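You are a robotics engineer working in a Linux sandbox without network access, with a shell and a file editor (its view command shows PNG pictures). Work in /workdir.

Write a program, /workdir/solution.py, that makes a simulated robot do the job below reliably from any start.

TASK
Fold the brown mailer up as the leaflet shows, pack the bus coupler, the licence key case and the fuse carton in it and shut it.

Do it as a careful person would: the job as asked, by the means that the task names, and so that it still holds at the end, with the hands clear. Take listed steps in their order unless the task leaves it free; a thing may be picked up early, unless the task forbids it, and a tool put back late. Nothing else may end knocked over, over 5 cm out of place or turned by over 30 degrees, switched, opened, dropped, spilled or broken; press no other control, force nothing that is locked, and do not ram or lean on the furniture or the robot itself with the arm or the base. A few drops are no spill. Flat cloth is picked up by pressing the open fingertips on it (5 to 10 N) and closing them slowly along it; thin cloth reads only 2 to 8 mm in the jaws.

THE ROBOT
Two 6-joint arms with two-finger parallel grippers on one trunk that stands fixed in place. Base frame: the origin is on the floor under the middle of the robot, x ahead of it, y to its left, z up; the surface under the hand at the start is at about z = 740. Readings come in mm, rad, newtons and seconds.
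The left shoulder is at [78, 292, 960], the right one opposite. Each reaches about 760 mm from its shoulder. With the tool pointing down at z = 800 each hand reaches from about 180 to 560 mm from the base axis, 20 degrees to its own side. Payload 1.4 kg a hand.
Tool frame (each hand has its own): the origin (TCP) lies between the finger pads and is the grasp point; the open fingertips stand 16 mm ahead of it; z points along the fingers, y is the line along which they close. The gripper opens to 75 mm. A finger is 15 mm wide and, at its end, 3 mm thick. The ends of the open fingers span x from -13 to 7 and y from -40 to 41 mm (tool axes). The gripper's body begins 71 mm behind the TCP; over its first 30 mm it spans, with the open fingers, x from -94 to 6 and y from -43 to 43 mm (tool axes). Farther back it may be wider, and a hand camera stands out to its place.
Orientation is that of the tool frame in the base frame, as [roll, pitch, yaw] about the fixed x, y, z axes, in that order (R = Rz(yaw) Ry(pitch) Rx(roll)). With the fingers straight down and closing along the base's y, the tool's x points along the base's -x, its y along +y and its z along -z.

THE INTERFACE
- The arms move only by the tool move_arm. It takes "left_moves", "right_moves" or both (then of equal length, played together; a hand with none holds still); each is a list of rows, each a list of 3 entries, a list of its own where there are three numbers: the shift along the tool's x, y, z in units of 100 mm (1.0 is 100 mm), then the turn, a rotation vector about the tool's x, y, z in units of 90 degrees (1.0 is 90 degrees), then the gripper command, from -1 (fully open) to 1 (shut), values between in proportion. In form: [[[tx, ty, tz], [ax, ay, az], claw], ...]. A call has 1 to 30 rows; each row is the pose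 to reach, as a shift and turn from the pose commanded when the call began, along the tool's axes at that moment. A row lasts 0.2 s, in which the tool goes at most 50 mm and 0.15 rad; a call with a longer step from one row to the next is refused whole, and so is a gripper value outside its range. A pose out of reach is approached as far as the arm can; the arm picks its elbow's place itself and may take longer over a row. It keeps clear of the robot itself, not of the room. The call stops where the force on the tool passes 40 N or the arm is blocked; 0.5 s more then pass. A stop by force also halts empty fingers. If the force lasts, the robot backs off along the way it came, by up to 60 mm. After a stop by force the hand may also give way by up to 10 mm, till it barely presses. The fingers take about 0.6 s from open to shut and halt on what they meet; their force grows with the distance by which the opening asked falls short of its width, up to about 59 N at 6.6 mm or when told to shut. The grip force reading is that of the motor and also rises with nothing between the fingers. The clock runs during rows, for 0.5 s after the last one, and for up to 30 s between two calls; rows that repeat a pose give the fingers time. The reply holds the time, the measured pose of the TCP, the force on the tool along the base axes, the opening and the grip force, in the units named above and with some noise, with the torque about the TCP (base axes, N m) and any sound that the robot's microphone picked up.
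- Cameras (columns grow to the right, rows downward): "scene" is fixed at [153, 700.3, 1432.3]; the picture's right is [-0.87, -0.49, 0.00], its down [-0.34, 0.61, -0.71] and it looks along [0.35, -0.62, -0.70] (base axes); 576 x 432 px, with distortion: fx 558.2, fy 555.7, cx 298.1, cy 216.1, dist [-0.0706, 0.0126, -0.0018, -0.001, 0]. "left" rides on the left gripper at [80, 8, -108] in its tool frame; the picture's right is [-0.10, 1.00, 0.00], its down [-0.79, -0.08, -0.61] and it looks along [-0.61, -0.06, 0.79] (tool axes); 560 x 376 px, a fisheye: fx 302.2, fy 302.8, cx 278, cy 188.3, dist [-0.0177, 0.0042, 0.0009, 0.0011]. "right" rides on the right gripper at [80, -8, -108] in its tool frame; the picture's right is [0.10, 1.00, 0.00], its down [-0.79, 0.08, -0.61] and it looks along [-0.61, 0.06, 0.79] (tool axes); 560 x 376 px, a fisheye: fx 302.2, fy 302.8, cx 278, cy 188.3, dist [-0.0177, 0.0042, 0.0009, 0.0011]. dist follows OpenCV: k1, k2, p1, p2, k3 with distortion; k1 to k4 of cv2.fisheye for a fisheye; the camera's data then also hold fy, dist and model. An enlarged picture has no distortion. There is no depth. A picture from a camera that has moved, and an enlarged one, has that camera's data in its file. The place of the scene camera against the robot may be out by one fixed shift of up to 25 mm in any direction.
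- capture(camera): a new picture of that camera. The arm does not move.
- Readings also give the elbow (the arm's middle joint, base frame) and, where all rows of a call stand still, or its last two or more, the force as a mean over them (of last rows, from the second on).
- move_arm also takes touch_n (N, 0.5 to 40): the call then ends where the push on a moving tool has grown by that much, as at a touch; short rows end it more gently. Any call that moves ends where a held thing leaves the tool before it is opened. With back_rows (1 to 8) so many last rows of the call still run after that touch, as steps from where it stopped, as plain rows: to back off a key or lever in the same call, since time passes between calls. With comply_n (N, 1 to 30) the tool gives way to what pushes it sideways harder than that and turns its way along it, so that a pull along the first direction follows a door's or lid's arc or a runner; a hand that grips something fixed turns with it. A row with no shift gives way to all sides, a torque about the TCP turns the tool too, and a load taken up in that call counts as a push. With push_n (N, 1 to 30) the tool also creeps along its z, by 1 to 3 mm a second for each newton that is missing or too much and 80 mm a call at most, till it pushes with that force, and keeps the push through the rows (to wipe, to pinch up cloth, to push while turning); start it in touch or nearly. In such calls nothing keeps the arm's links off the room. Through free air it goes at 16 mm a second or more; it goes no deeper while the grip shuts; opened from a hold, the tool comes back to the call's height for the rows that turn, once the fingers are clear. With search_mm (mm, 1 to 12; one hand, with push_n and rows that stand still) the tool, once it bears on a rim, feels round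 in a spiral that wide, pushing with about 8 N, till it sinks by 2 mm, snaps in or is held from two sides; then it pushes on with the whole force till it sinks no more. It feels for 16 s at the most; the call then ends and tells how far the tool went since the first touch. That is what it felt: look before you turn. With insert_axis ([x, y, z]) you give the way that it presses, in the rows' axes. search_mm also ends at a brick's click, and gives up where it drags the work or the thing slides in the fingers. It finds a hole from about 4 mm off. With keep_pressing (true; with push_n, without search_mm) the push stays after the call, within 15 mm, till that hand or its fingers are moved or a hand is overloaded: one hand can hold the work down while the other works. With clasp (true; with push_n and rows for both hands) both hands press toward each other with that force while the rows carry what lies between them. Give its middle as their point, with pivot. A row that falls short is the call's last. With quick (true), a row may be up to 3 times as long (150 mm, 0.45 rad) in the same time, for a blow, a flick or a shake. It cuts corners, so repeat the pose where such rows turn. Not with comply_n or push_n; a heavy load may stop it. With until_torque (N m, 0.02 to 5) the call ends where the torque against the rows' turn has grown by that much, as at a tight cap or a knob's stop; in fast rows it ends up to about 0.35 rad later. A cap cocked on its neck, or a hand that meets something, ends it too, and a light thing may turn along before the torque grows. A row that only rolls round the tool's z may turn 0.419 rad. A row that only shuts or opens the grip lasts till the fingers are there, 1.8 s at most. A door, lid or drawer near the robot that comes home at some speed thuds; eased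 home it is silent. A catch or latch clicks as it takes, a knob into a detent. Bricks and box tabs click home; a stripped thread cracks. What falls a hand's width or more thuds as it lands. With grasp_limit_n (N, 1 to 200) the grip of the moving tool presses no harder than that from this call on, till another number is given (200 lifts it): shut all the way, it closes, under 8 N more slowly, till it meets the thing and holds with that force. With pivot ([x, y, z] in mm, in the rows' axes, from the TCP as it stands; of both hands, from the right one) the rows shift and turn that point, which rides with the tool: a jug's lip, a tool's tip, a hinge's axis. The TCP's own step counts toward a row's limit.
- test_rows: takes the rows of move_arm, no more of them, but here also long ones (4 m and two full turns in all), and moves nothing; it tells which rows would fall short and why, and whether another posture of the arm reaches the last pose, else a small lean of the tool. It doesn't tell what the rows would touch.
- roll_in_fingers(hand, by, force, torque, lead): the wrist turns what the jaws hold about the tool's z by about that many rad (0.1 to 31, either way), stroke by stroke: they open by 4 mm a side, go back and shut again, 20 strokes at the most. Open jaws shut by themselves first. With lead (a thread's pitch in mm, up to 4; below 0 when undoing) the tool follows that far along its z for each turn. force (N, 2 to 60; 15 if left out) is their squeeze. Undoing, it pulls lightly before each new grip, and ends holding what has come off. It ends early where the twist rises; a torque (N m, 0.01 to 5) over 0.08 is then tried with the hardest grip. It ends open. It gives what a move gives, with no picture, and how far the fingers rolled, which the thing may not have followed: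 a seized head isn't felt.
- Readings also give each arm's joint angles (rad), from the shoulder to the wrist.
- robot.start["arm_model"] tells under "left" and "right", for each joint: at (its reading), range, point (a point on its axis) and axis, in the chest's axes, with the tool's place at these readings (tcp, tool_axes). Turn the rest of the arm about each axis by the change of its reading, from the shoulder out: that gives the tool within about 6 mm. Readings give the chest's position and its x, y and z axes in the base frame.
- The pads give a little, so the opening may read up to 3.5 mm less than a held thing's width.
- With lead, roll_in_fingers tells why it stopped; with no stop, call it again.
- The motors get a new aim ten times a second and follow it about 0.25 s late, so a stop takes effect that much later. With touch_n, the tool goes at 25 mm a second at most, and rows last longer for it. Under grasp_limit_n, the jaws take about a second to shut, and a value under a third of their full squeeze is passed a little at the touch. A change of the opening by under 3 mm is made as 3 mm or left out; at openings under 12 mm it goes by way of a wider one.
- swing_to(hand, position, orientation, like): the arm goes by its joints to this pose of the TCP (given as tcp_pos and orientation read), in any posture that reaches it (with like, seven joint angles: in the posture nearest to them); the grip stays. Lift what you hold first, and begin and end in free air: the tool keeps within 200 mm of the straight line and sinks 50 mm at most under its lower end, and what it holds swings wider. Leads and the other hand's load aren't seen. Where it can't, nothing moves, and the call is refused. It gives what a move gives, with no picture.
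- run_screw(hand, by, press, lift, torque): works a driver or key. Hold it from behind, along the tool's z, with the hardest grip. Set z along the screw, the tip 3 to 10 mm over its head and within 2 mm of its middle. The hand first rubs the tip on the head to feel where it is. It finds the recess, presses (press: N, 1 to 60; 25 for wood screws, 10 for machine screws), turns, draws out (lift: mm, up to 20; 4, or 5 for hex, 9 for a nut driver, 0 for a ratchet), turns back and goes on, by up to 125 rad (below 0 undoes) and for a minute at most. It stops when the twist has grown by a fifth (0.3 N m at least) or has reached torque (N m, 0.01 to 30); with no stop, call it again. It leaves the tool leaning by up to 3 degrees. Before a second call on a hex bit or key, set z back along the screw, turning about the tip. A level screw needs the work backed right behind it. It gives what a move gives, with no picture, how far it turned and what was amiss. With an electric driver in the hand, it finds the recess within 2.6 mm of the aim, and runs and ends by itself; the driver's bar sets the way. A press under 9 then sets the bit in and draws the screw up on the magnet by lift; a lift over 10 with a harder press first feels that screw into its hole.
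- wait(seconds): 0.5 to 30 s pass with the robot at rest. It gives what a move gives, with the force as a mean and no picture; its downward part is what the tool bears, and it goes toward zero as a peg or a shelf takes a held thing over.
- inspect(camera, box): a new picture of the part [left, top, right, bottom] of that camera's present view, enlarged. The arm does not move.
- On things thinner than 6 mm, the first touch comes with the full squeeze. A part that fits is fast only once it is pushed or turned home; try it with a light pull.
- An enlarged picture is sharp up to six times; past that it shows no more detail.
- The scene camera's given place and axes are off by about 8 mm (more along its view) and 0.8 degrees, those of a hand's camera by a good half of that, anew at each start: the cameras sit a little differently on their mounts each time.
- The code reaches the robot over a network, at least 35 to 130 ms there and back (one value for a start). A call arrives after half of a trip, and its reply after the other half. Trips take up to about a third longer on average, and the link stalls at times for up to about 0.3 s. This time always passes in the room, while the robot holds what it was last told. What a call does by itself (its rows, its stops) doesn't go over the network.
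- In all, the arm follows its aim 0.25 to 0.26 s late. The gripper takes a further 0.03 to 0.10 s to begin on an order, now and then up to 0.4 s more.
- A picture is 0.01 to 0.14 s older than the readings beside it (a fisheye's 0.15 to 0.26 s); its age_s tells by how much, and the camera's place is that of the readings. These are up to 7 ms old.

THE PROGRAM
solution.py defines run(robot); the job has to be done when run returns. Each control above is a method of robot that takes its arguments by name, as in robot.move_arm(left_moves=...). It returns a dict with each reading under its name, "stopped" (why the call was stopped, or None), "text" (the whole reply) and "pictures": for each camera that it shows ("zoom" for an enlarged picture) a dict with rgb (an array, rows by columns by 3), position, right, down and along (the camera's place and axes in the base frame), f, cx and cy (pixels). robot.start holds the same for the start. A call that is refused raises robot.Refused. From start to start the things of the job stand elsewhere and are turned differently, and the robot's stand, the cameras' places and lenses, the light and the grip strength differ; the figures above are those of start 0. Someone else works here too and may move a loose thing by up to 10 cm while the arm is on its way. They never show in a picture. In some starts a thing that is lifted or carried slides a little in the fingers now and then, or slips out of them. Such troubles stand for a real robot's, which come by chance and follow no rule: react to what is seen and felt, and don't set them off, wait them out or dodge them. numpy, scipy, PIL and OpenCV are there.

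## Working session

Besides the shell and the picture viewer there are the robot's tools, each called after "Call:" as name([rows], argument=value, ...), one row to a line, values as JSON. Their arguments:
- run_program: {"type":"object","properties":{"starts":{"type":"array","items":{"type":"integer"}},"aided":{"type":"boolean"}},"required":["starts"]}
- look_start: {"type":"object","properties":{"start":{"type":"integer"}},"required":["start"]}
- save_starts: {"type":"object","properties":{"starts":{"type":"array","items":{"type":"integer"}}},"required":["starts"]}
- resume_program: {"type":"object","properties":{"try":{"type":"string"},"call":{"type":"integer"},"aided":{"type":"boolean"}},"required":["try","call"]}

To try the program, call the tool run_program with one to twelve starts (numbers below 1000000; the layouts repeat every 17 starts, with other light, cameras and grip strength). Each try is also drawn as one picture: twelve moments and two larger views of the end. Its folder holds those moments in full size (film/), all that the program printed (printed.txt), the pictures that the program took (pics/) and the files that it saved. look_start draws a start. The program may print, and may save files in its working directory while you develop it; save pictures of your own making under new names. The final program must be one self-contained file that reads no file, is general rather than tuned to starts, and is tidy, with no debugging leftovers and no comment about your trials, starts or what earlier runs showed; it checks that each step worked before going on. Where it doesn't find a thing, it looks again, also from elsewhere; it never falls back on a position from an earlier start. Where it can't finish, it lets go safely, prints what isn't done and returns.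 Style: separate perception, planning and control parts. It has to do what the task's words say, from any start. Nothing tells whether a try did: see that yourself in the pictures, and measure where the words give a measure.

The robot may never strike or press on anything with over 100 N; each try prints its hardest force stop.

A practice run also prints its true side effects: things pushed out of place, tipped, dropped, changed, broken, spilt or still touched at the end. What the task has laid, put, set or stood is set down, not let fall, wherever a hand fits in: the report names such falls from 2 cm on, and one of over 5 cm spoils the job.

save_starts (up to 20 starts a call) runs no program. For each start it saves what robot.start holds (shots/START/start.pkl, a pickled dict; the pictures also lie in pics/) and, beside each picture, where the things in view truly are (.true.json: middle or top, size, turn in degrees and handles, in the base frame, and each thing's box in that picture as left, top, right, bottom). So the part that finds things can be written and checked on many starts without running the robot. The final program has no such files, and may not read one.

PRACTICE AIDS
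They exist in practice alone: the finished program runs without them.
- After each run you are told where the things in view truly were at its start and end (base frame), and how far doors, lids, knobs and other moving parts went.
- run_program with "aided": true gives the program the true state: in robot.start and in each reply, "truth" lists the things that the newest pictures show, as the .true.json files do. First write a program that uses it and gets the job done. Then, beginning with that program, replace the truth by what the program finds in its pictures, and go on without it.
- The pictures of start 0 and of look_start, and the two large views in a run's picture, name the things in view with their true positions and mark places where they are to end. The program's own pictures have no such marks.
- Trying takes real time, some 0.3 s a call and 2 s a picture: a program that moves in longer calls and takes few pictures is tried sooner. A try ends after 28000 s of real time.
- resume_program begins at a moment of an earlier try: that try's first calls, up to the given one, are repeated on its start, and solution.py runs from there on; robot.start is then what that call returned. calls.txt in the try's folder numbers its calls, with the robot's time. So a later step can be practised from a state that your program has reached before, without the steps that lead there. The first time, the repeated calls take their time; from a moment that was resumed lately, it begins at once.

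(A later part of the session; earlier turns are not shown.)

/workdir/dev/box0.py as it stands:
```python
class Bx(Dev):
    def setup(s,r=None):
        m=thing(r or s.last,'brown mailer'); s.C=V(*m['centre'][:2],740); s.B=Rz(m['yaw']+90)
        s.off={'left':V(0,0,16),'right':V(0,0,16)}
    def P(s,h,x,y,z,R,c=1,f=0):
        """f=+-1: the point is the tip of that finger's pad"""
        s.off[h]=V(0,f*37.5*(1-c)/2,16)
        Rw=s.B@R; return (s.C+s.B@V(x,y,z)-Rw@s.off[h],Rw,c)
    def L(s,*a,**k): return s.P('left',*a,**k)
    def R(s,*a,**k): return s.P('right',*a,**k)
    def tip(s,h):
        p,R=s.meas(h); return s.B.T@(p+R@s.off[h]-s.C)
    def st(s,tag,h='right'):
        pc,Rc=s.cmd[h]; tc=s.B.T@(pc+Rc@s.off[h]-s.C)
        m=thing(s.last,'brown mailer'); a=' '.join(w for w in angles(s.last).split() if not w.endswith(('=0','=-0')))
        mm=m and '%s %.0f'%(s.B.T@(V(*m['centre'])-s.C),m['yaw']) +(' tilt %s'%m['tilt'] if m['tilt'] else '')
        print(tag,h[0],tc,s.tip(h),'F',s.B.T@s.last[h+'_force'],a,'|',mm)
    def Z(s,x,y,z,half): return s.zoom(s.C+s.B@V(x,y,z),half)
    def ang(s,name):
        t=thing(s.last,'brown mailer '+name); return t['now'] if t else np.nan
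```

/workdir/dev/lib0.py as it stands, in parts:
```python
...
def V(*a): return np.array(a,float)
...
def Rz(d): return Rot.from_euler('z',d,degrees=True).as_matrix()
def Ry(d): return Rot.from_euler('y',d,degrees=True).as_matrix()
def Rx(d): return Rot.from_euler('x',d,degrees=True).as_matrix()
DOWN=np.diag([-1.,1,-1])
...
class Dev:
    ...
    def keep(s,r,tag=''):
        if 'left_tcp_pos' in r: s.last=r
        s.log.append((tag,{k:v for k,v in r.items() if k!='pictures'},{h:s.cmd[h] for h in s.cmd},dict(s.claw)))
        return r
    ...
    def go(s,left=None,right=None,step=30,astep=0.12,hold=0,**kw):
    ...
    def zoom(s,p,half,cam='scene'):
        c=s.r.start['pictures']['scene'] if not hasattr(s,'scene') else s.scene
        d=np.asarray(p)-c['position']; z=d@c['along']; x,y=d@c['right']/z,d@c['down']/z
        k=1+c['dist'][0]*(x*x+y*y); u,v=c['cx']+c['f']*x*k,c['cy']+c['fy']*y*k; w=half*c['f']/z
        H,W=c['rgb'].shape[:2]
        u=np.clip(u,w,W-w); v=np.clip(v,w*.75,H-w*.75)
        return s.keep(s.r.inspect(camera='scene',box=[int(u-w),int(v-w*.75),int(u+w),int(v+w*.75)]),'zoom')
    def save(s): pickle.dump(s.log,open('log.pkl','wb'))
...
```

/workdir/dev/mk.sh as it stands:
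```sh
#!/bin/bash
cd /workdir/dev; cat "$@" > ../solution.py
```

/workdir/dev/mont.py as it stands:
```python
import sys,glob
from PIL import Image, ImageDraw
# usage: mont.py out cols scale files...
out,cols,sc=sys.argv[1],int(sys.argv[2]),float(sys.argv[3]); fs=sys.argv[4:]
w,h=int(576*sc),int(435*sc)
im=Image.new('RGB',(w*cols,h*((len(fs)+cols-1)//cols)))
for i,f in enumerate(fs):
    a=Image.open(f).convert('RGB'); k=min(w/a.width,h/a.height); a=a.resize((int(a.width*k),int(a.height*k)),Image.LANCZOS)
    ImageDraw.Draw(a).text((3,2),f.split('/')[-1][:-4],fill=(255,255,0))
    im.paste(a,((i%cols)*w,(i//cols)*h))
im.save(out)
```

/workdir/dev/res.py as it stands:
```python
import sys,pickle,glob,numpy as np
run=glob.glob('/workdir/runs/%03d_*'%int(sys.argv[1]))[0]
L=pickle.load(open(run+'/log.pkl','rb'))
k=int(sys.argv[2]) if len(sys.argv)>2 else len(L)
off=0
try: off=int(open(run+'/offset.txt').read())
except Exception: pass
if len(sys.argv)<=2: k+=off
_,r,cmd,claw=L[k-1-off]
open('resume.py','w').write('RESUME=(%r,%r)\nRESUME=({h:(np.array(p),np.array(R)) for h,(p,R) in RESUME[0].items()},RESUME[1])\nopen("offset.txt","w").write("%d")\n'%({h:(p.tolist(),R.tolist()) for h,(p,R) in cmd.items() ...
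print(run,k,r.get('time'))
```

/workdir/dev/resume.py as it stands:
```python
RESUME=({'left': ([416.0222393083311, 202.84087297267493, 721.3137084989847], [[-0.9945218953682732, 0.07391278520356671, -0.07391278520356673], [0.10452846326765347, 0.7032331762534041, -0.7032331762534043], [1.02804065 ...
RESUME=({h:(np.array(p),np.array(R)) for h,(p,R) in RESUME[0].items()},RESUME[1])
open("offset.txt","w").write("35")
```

View /workdir/tmp/a.png

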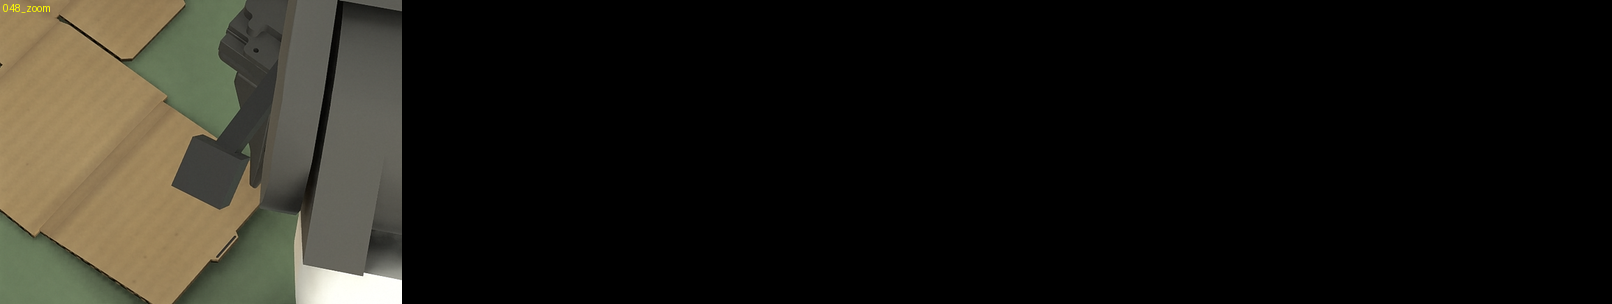

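```bash
cd /workdir/dev; python3 - <<'E'
s=open('lib0.py').read()
s=s.replace("c=s.r.start['pictures']['scene'] if not hasattr(s,'scene') else s.scene","""if not hasattr(s,'scene'): s.scene=s.r.start['pictures'].get('scene') or s.keep(s.r.capture(camera='scene'))['pictures']['scene']
        c=s.scene""")
open('lib0.py','w').write(s)
E
./mk.sh lib0.py kin.py box0.py resume.py e7.py
```

```text
(no output)
```

Call:
resume_program(try="013_start10", call=35, aided=true)

```text
start 10: the program ran to its end; ended at 207 s after 53 calls; force stops 0; side effects: parcel box is still touched; picture: runs/016_start10/film.png
truly, at the start (base frame, mm): brown mailer middle [407.0, 117.0, 741.0], turned -96.0 degrees; bus coupler middle [555.0, -187.0, 748.0], turned 165.0 degrees; brown mailer inside top [411.0, 117.0, 743.0], turned -96.0 degrees; licence key case middle [351.0, -192.0, 748.0], turned -108.0 degrees; fuse carton middle [566.0, 302.0, 748.0], turned -129.0 degrees; earplugs middle [302.0, -460.0, 762.0], turned -90.0 degrees; brown mailer left front ear middle [333.0, 233.0, 741.0], turned to -0.0 degrees (shut 90.0, open 0.0); brown mailer left outer wall middle [419.0, 240.0, 741.0], turned to -0.0 degrees (shut 90.0, open 0.0); brown mailer front wall middle [321.0, 126.0, 741.0], turned to 0.0 degrees (shut 90.0, open 0.0); brown mailer left wall top middle [423.0, 279.0, 741.0], turned to -0.0 degrees (shut 90.0, open 0.0); brown mailer left inner wall middle [427.0, 317.0, 741.0], turned to -0.0 degrees (shut 90.0, open 0.0); brown mailer left back ear middle [503.0, 216.0, 741.0], turned to 0.0 degrees (shut 90.0, open 0.0); folded blue t-shirt middle [495.0, -412.0, 771.0], turned -89.0 degrees; brown mailer back wall middle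 [494.0, 108.0, 741.0], turned to -0.0 degrees (shut 90.0, open 0.0); brown mailer right front ear middle [312.0, 18.0, 741.0], turned to -0.0 degrees (shut 90.0, open 0.0); folded blue t-shirt middle [498.0, -408.0, 750.0], turned -91.0 degrees
truly, at the end (base frame, mm): brown mailer middle [405.0, 115.0, 741.0], turned -97.0 degrees; bus coupler middle [555.0, -187.0, 748.0], turned 165.0 degrees; brown mailer inside top [409.0, 115.0, 743.0], turned -97.0 degrees; licence key case middle [351.0, -192.0, 748.0], turned -108.0 degrees; fuse carton middle [566.0, 302.0, 748.0], turned -129.0 degrees; brown mailer left outer wall middle [421.0, 238.0, 742.0], turned to 0.4 degrees (shut 90.0, open 0.0); brown mailer left wall top middle [426.0, 277.0, 742.0], turned to -0.0 degrees (shut 90.0, open 0.0); brown mailer left back ear middle [504.0, 211.0, 742.0], turned to 1.2 degrees (shut 90.0, open 0.0); brown mailer right outer wall middle [393.0, 22.0, 777.0], turned to 81.5 degrees (shut 90.0, open 0.0); brown mailer left front ear middle [334.0, 233.0, 742.0], turned to 1.2 degrees (shut 90.0, open 0.0); brown mailer right wall top middle [393.0, 17.0, 815.0], turned to 8.0 degrees (shut 90.0, open 0.0); brown mailer right back ear middle [476.0, -2.0, 742.0], turned to 0.0 degrees (shut 90.0, open 0.0); brown mailer back wall middle [492.0, 104.0, 741.0], turned to 0.0 degrees (shut 90.0, open 0.0); brown mailer left inner wall middle [431.0, 314.0, 742.0], turned to -0.0 degrees (shut 90.0, open 0.0); brown mailer front wall middle [319.0, 126.0, 742.0], turned to 0.0 degrees (shut 90.0, open 0.0); brown mailer right front ear middle [307.0, 19.0, 742.0], turned to -0.0 degrees (shut 90.0, open 0.0)
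truly, parts that move: brown mailer left front ear turns from 90 (shut) to 0 (open) degrees: -0 at the start, -0 to 1.4 on the way, 1.2 at the end; brown mailer left outer wall turns from 90 (shut) to 0 (open) degrees: -0 at the start, -0 to 1.5 on the way, 0.4 at the end; brown mailer front wall turns from 90 (shut) to 0 (open) degrees: 0 at the start, 0 to 0.2 on the way, 0 at the end; brown mailer left wall top turns from 90 (shut) to 0 (open) degrees: -0 at the start, -0 to -0 on the way, -0 at the end; brown mailer left inner wall turns from 90 (shut) to 0 (open) degrees: -0 at the start, -0 to -0 on the way, -0 at the end; brown mailer left back ear turns from 90 (shut) to 0 (open) degrees: 0 at the start, 0 to 1.4 on the way, 1.2 at the end; brown mailer back wall turns from 90 (shut) to 0 (open) degrees: -0 at the start, -0.2 to -0 on the way, 0 at the end; brown mailer right front ear turns from 90 (shut) to 0 (open) degrees: -0 at the start, -0 to -0 on the way, -0 at the end
```

```bash
cd /workdir; R=$(ls -d runs/* | tail -1); tail -n +8 $R/out.txt | sed 's/\[[^]]*\] \[/[/'; python3 dev/mont.py tmp/a.png 4 0.7 $(ls $R/pics/*.png | tail -8)
```

```text
fold90 r [  3.2 -94.2 118. ] F [-3.4 -7.2 -1.6] riw=2 low=1 rwt=11 lbe=1 row=79 lfe=1 | [-2.  -0.2  2. ] -97 tilt 1
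open r [  0.1 -89.7 119.6] F [-0.7 -1.5 -0.1] riw=3 low=1 rwt=11 lbe=1 lfe=1 row=66 | [-2.  -0.2  1. ] -97
free r [  -2.1 -110.9  197.3] F [4.6 3.6 0.4] low=1 lbe=1 lfe=1 riw=1 rwt=8 llw=1 | [-2.  -0.2  1. ] -97
wait r [  -2.4 -110.8  197.1] F [1.8 1.2 0.1] lbe=1 lfe=1 riw=1 rwt=8 llw=1 | [-2.  -0.2  1. ] -97
wait r [  -2.3 -110.9  197.3] F [0.9 1.4 0.2] lbe=1 lfe=1 riw=1 rwt=8 llw=1 | [-2.  -0.2  1. ] -97
fold90 r [ -0.4 -97.4  53.9] F [-1.7 -2.1  0.4] rwt=8 row=79 riw=1 lbe=1 lfe=1 | [-2.  -0.2  1. ] -97
free r [   1.6 -170.8   10.8] F [-0.2  0.7  0.6] rwt=8 riw=1 row=38 lbe=1 lfe=1 | [-2.  -0.2  1. ] -97
wait r [   1.5 -170.8   10.7] F [0.4 0.2 1.2] rwt=8 riw=1 row=38 lbe=1 lfe=1 | [-2.  -0.2  1. ] -97
fold110 r [  0.9 -75.2  55.6] F [-2.4 -1.7  1.2] rwt=8 row=104 riw=1 lbe=1 lfe=1 | [-2.  -0.2  1. ] -97
free r [   2.4 -169.5   11.1] F [-0.1  0.2  0.9] rwt=8 row=51 riw=1 lbe=1 lfe=1 | [-2.  -0.2  1. ] -97
wait r [   2.4 -169.5   11.1] F [-0.4 -0.1  0.2] rwt=8 row=51 riw=1 lbe=1 lfe=1 | [-1.9 -1.2  1. ] -97
fold130 r [  1.8 -57.8  48.8] F [-1.5 -2.5  1. ] row=125 rwt=8 riw=1 lbe=1 lfe=1 | [-1.9 -1.2  1. ] -97
free r [   1.3 -169.2   10.8] F [0.1 0.9 0.6] row=63 rwt=8 lbe=1 lfe=1 riw=1 | [-1.9 -1.2  1. ] -97
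wait r [   1.1 -169.7   10.4] F [ 0.  -0.1  0.9] row=63 rwt=8 lbe=1 lfe=1 riw=1 | [-1.9 -1.2  1. ] -97
fold150 r [  2.  -45.7  39.7] F [-1.5 -4.9  5.1] row=140 rwt=8 riw=1 lbe=1 lfe=1 | [-1.9 -1.2  1. ] -97
free r [   2.5 -169.3   10.8] F [-1.5  0.6 -0.5] lbe=1 row=75 rwt=8 lfe=1 riw=1 | [-1.9 -1.2  1. ] -97
wait r [   2.3 -169.2   10.4] F [-0.9  0.4  0. ] lbe=1 row=75 rwt=8 lfe=1 riw=1 | [-1.9 -1.2  1. ] -97
fold170 r [  1.2 -43.9  37.2] F [-1.5 -8.3  9.9] row=142 rwt=8 riw=1 lbe=1 lfe=1 | [-1.9 -1.2  1. ] -97
free r [   3.2 -170.4   10.9] F [ 1.7  1.9 -1.2] lbe=1 row=82 lfe=1 rwt=8 | [-1.9 -1.2  1. ] -97
wait r [   2.8 -170.    10.7] F [-0.3  0.8  0.3] lbe=1 row=82 lfe=1 rwt=8 | [-1.9 -1.2  1. ] -97
```

View /workdir/tmp/a.png

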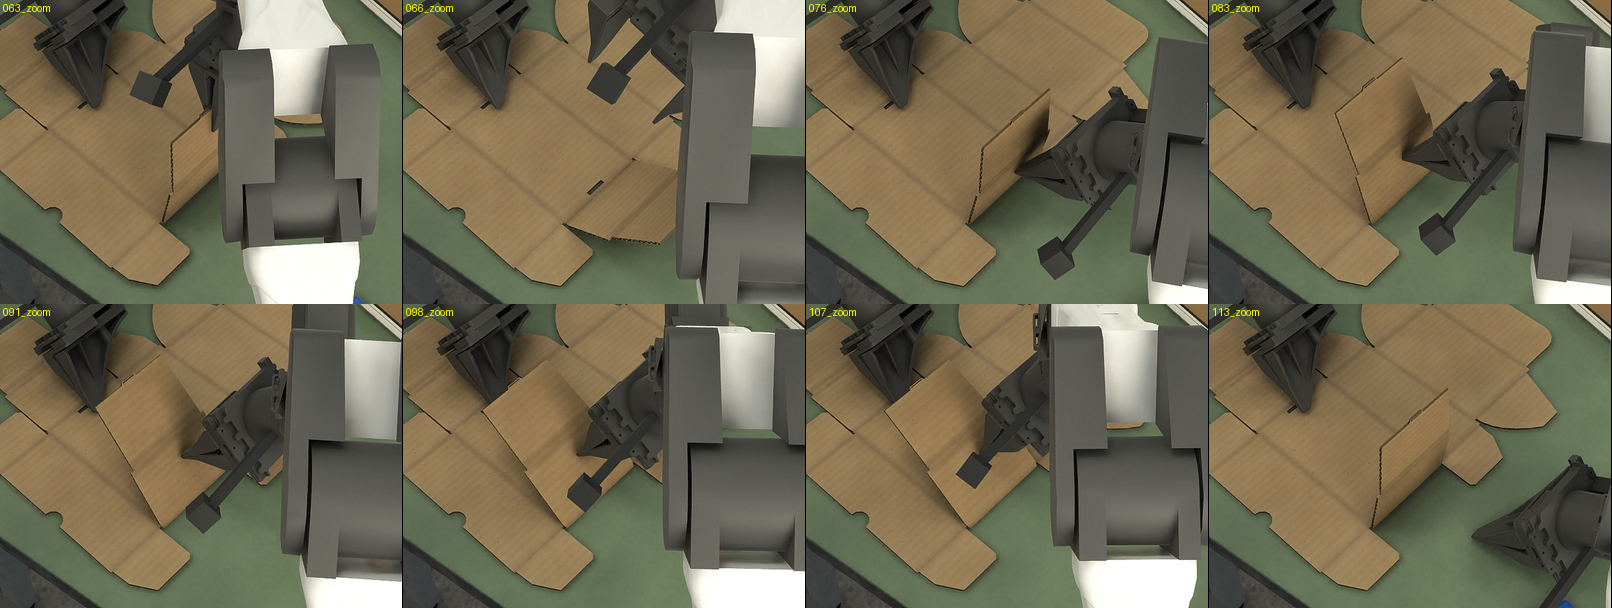

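```bash
cd /workdir/dev; python3 res.py 16; tail -1 ../runs/016*/calls.txt; cat > e8.py <<'E'
def run(robot):
    d=Bx(robot,RESUME); d.last=d.keep(robot.wait(seconds=0.5)); d.setup()
    RR=Rx(55)@DOWN
    for thm,w,extra in ((135,0,0),(135,30,0),(170,0,0),(170,0,0),(170,30,0),(170,0,15),(170,30,15)):
        path=[]
        for th in range(70,thm+1,5):
            t=np.radians(th); path.append(d.R(0,-88-58*np.cos(t)-4*np.sin(t),58*np.sin(t)-4*np.cos(t),Rx(55 if th<100 else 55-(th-100)*.4)@DOWN,1))
        d.go(right=path[0])
        if extra:
            p,R,c=path[-1]; path+=[(p+d.B@V(0,.6,-.8)*e,R,c) for e in (5,10,extra)]
        d.path({'right':path+path[-1:]*2}); d.st('fold%d %d %d'%(thm,w,extra))
        if w: d.keep(robot.wait(seconds=w)); d.st('  held')
        d.path({'right':path[::-1]}); d.go(right=d.R(0,-140,30,RR,1)); d.st('  free')
    for i in range(3): d.keep(robot.wait(seconds=30)); d.st('wait')
    d.save()
E
./mk.sh lib0.py kin.py box0.py resume.py e8.py
```

```text
/workdir/runs/016_start10 88 None
88 207.0 s inspect
```

Call:
resume_program(try="016_start10", call=88, aided=true)

```text
start 10: the program ran to its end; ended at 471 s after 35 calls; force stops 0; side effects: parcel box is still touched; picture: runs/017_start10/film.png
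truly, at the start (base frame, mm): brown mailer middle [407.0, 117.0, 741.0], turned -96.0 degrees; bus coupler middle [555.0, -187.0, 748.0], turned 165.0 degrees; brown mailer inside top [411.0, 117.0, 743.0], turned -96.0 degrees; licence key case middle [351.0, -192.0, 748.0], turned -108.0 degrees; fuse carton middle [566.0, 302.0, 748.0], turned -129.0 degrees; earplugs middle [302.0, -460.0, 762.0], turned -90.0 degrees; brown mailer left front ear middle [333.0, 233.0, 741.0], turned to -0.0 degrees (shut 90.0, open 0.0); brown mailer left outer wall middle [419.0, 240.0, 741.0], turned to -0.0 degrees (shut 90.0, open 0.0); brown mailer front wall middle [321.0, 126.0, 741.0], turned to 0.0 degrees (shut 90.0, open 0.0); brown mailer left wall top middle [423.0, 279.0, 741.0], turned to -0.0 degrees (shut 90.0, open 0.0); brown mailer left inner wall middle [427.0, 317.0, 741.0], turned to -0.0 degrees (shut 90.0, open 0.0); brown mailer left back ear middle [503.0, 216.0, 741.0], turned to 0.0 degrees (shut 90.0, open 0.0); folded blue t-shirt middle [495.0, -412.0, 771.0], turned -89.0 degrees; brown mailer back wall middle [494.0, 108.0, 741.0], turned to -0.0 degrees (shut 90.0, open 0.0); brown mailer right front ear middle [312.0, 18.0, 741.0], turned to -0.0 degrees (shut 90.0, open 0.0); folded blue t-shirt middle [498.0, -408.0, 750.0], turned -91.0 degrees
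truly, at the end (base frame, mm): brown mailer middle [406.0, 116.0, 741.0], turned -97.0 degrees; bus coupler middle [555.0, -187.0, 748.0], turned 165.0 degrees; brown mailer inside top [410.0, 116.0, 743.0], turned -97.0 degrees; licence key case middle [351.0, -192.0, 748.0], turned -108.0 degrees; fuse carton middle [566.0, 302.0, 748.0], turned -129.0 degrees; brown mailer left outer wall middle [422.0, 239.0, 742.0], turned to 0.2 degrees (shut 90.0, open 0.0); brown mailer right outer wall middle [395.0, 25.0, 777.0], turned to 84.3 degrees (shut 90.0, open 0.0); brown mailer right wall top middle [394.0, 22.0, 816.0], turned to 7.8 degrees (shut 90.0, open 0.0); brown mailer left wall top middle [427.0, 278.0, 742.0], turned to -0.1 degrees (shut 90.0, open 0.0); brown mailer left back ear middle [505.0, 212.0, 742.0], turned to 0.9 degrees (shut 90.0, open 0.0); brown mailer left front ear middle [335.0, 234.0, 742.0], turned to 0.9 degrees (shut 90.0, open 0.0); brown mailer right back ear middle [478.0, -1.0, 742.0], turned to 0.0 degrees (shut 90.0, open 0.0); brown mailer right inner wall middle [394.0, 24.0, 854.0], turned to 0.8 degrees (shut 90.0, open 0.0); brown mailer right front ear middle [308.0, 20.0, 742.0], turned to -0.0 degrees (shut 90.0, open 0.0); brown mailer back wall middle [493.0, 105.0, 741.0], turned to 0.0 degrees (shut 90.0, open 0.0); brown mailer front wall middle [320.0, 127.0, 742.0], turned to 0.0 degrees (shut 90.0, open 0.0)
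truly, parts that move: brown mailer left front ear turns from 90 (shut) to 0 (open) degrees: -0 at the start, -0 to 1.4 on the way, 0.9 at the end; brown mailer left outer wall turns from 90 (shut) to 0 (open) degrees: -0 at the start, -0 to 1.5 on the way, 0.2 at the end; brown mailer front wall turns from 90 (shut) to 0 (open) degrees: 0 at the start, 0 to 0.2 on the way, 0 at the end; brown mailer left wall top turns from 90 (shut) to 0 (open) degrees: -0 at the start, -0.1 to -0 on the way, -0.1 at the end; brown mailer left inner wall turns from 90 (shut) to 0 (open) degrees: -0 at the start, -0 to -0 on the way, -0 at the end; brown mailer left back ear turns from 90 (shut) to 0 (open) degrees: 0 at the start, 0 to 1.4 on the way, 0.9 at the end; brown mailer back wall turns from 90 (shut) to 0 (open) degrees: -0 at the start, -0.2 to -0 on the way, 0 at the end; brown mailer right front ear turns from 90 (shut) to 0 (open) degrees: -0 at the start, -0 to -0 on the way, -0 at the end
```

```bash
cd /workdir; R=$(ls -d runs/* | tail -1); cat $R/out.txt | sed 's/\[[^]]*\] \[/[/'
```

```text
fold135 0 0 r [  1.3 -51.5  46.5] F [-0.2 -1.3  1.1] row=131 rwt=8 riw=1 lbe=1 lfe=1 | [0. 0. 1.] -97
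  free r [   0.8 -139.3   30.1] F [ 0.  -0.3  1.8] row=82 rwt=8 lbe=1 riw=1 lfe=1 | [0. 0. 1.] -97
fold135 30 0 r [  1.  -50.9  46.8] F [-0.5 -1.8  0.8] row=132 rwt=8 riw=1 lbe=1 lfe=1 | [0. 0. 1.] -97
  held r [  1.  -50.6  46.5] F [-0.3 -0.3  0.6] row=132 rwt=8 riw=1 lbe=1 lfe=1 | [0. 0. 1.] -97
  free r [   0.4 -138.6   32.1] F [ 0.6  1.9 -0.7] row=82 rwt=8 lbe=1 riw=1 lfe=1 | [0. 0. 1.] -97
fold170 0 0 r [  2.  -42.9  37.2] F [-1.4 -8.4 10.6] row=142 rwt=8 riw=1 lbe=1 lfe=1 | [0. 0. 1.] -97
  free r [   1.4 -140.1   31.7] F [-0.2  0.5  0.8] row=83 rwt=8 lbe=1 lfe=1 riw=1 | [0. 0. 1.] -97
fold170 0 0 r [  1.1 -43.4  37.1] F [-0.8 -7.9  9.8] row=142 rwt=8 riw=1 lbe=1 lfe=1 | [0. 0. 1.] -97
  free r [   1.2 -139.2   32.1] F [0.9 0.4 1.7] row=83 rwt=8 lbe=1 lfe=1 riw=1 | [0. 0. 1.] -97
fold170 30 0 r [  0.6 -43.2  37.3] F [-3.4 -8.7 10.2] row=142 rwt=8 riw=1 lbe=1 lfe=1 | [0. 0. 1.] -97
  held r [  0.8 -42.6  37.4] F [-1.8 -7.3  9.9] row=142 rwt=8 riw=1 lbe=1 lfe=1 | [0.9 1.1 1. ] -97
  free r [   1.2 -138.8   30.3] F [-0.6 -0.2  0.4] row=84 rwt=8 lbe=1 lfe=1 riw=1 | [0.9 1.1 1. ] -97
fold170 0 15 r [  0.1 -41.   36.2] F [ -2.7 -12.9  15.3] row=142 rwt=8 riw=1 lbe=1 lfe=1 | [0.9 1.1 1. ] -97
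  free r [   2.  -138.8   31.5] F [-0.1 -0.   2.4] row=84 rwt=8 lbe=1 lfe=1 riw=1 | [0.9 1.1 1. ] -97
fold170 30 15 r [  0.7 -41.3  35.9] F [ -2.5 -11.6  14.9] row=142 rwt=8 riw=1 lbe=1 lfe=1 | [0.9 1.1 1. ] -97
  held r [  1.2 -40.2  36.2] F [ -1.5 -10.7  14.1] row=142 rwt=8 riw=1 lbe=1 lfe=1 | [0.7 2.1 1. ] -97
  free r [   1.7 -140.8   30.7] F [1.1 0.4 2.2] row=84 rwt=8 lbe=1 lfe=1 riw=1 | [0.7 2.1 1. ] -97
wait r [   1.3 -141.1   30.3] F [-0.2 -0.4  0.9] row=84 rwt=8 lbe=1 lfe=1 riw=1 | [0.7 2.1 1. ] -97
wait r [   1.1 -141.3   30.1] F [ 0.9 -0.7  0.5] row=84 rwt=8 lbe=1 lfe=1 riw=1 | [0.7 2.1 1. ] -97
wait r [   0.9 -141.4   29.8] F [ 0.  -0.3  0.3] row=84 rwt=8 lbe=1 lfe=1 riw=1 | [0.9 1.1 1. ] -97
```

```bash
cd /workdir
cd dev; cat > e9.py <<'E'
def run(robot):
    d=Bx(robot); d.setup()
    d.go(left=((250,450,1000),DOWN),right=((200,-500,950),DOWN))
    d.keep(robot.capture(camera='scene'))
    for x,y in [(-80,110),(-80,0),(-80,-110),(0,190),(0,60),(0,-60),(0,-190),(110,90),(110,-90),(220,70),(220,-70)]:
        d.Z(x,y,0,115)
    d.go(right=d.R(-40,-60,190,Ry(25)@DOWN,-1),hold=3)
    d.keep(robot.capture(camera='right'))
    d.keep(robot.inspect(camera='right',box=[140,40,420,228]))
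    d.save()
E
./mk.sh lib0.py kin.py box0.py e9.py
```

```text
(no output)
```

Call:
run_program(starts=[10], aided=true)

```text
start 10: the program ran to its end; ended at 7 s after 16 calls; force stops 0; side effects: none; picture: runs/018_start10/film.png
truly, at the start (base frame, mm): brown mailer middle [407.0, 117.0, 741.0], turned -96.0 degrees; bus coupler middle [555.0, -187.0, 748.0], turned 165.0 degrees; brown mailer inside top [411.0, 117.0, 743.0], turned -96.0 degrees; licence key case middle [351.0, -192.0, 748.0], turned -108.0 degrees; fuse carton middle [566.0, 302.0, 748.0], turned -129.0 degrees; earplugs middle [302.0, -460.0, 762.0], turned -90.0 degrees; brown mailer left front ear middle [333.0, 233.0, 741.0], turned to -0.0 degrees (shut 90.0, open 0.0); brown mailer left outer wall middle [419.0, 240.0, 741.0], turned to -0.0 degrees (shut 90.0, open 0.0); brown mailer front wall middle [321.0, 126.0, 741.0], turned to 0.0 degrees (shut 90.0, open 0.0); brown mailer left wall top middle [423.0, 279.0, 741.0], turned to -0.0 degrees (shut 90.0, open 0.0); brown mailer left inner wall middle [427.0, 317.0, 741.0], turned to -0.0 degrees (shut 90.0, open 0.0); brown mailer left back ear middle [503.0, 216.0, 741.0], turned to 0.0 degrees (shut 90.0, open 0.0); folded blue t-shirt middle [495.0, -412.0, 771.0], turned -89.0 degrees; brown mailer back wall middle [494.0, 108.0, 741.0], turned to -0.0 degrees (shut 90.0, open 0.0); brown mailer right front ear middle [312.0, 18.0, 741.0], turned to -0.0 degrees (shut 90.0, open 0.0); folded blue t-shirt middle [498.0, -408.0, 750.0], turned -91.0 degrees
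truly, at the end (base frame, mm): brown mailer middle [407.0, 117.0, 741.0], turned -96.0 degrees; bus coupler middle [555.0, -187.0, 748.0], turned 165.0 degrees; brown mailer inside top [411.0, 117.0, 743.0], turned -96.0 degrees; licence key case middle [351.0, -192.0, 748.0], turned -108.0 degrees; fuse carton middle [566.0, 302.0, 748.0], turned -129.0 degrees; brown mailer right inner wall middle [388.0, -83.0, 741.0], turned to -0.0 degrees (shut 90.0, open 0.0); brown mailer right wall top middle [391.0, -45.0, 741.0], turned to -0.0 degrees (shut 90.0, open 0.0); brown mailer right outer wall middle [395.0, -6.0, 741.0], turned to -0.0 degrees (shut 90.0, open 0.0); brown mailer right front ear middle [312.0, 18.0, 741.0], turned to -0.0 degrees (shut 90.0, open 0.0); brown mailer right back ear middle [482.0, 1.0, 741.0], turned to 0.0 degrees (shut 90.0, open 0.0); brown mailer front wall middle [321.0, 126.0, 741.0], turned to 0.0 degrees (shut 90.0, open 0.0); brown mailer right lid wing middle [568.0, -2.0, 741.0], turned to 0.0 degrees (shut 90.0, open 0.0); brown mailer back wall middle [494.0, 108.0, 741.0], turned to -0.0 degrees (shut 90.0, open 0.0); brown mailer left inner wall middle [427.0, 317.0, 741.0], turned to -0.0 degrees (shut 90.0, open 0.0); brown mailer left front ear middle [333.0, 233.0, 741.0], turned to -0.0 degrees (shut 90.0, open 0.0); brown mailer left wall top middle [423.0, 279.0, 741.0], turned to -0.0 degrees (shut 90.0, open 0.0)
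truly, parts that move: brown mailer left front ear turns from 90 (shut) to 0 (open) degrees: -0 at the start, -0 to -0 on the way, -0 at the end; brown mailer left outer wall turns from 90 (shut) to 0 (open) degrees: -0 at the start, -0 to -0 on the way, -0 at the end; brown mailer front wall turns from 90 (shut) to 0 (open) degrees: 0 at the start, 0 to 0 on the way, 0 at the end; brown mailer left wall top turns from 90 (shut) to 0 (open) degrees: -0 at the start, -0 to -0 on the way, -0 at the end; brown mailer left inner wall turns from 90 (shut) to 0 (open) degrees: -0 at the start, -0 to -0 on the way, -0 at the end; brown mailer left back ear turns from 90 (shut) to 0 (open) degrees: 0 at the start, 0 to 0 on the way, 0 at the end; brown mailer back wall turns from 90 (shut) to 0 (open) degrees: -0 at the start, -0 to -0 on the way, -0 at the end; brown mailer right front ear turns from 90 (shut) to 0 (open) degrees: -0 at the start, -0 to -0 on the way, -0 at the end
```

```bash
cd /workdir; ls dev runs runs/018_start10 runs/018_start10/pics
```

```text
dev:
box0.py
e1.py
e2.py
e3.py
e4.py
e5.py
e6.py
e7.py
e8.py
e9.py
kin.py
kin_test.py
lib0.py
mk.sh
mont.py
res.py
resume.py

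runs:
002_start0
003_start13
004_start10
005_start10
006_start10
007_start10
008_start10
009_start10
010_start10
011_start10
012_start10
013_start10
014_start10
015_start10
016_start10
017_start10
018_start10

runs/018_start10:
calls.txt
film
film.png
log.pkl
out.txt
pics
printed.txt
solution.py

runs/018_start10/pics:
000_left.json
000_left.png
000_right.json
000_right.png
000_scene.json
000_scene.png
002_scene.json
002_scene.png
003_zoom.json
003_zoom.png
004_zoom.json
004_zoom.png
005_zoom.json
005_zoom.png
006_zoom.json
006_zoom.png
007_zoom.json
007_zoom.png
008_zoom.json
008_zoom.png
009_zoom.json
009_zoom.png
010_zoom.json
010_zoom.png
011_zoom.json
011_zoom.png
012_zoom.json
012_zoom.png
013_zoom.json
013_zoom.png
015_right.json
015_right.png
016_zoom.json
016_zoom.png
```

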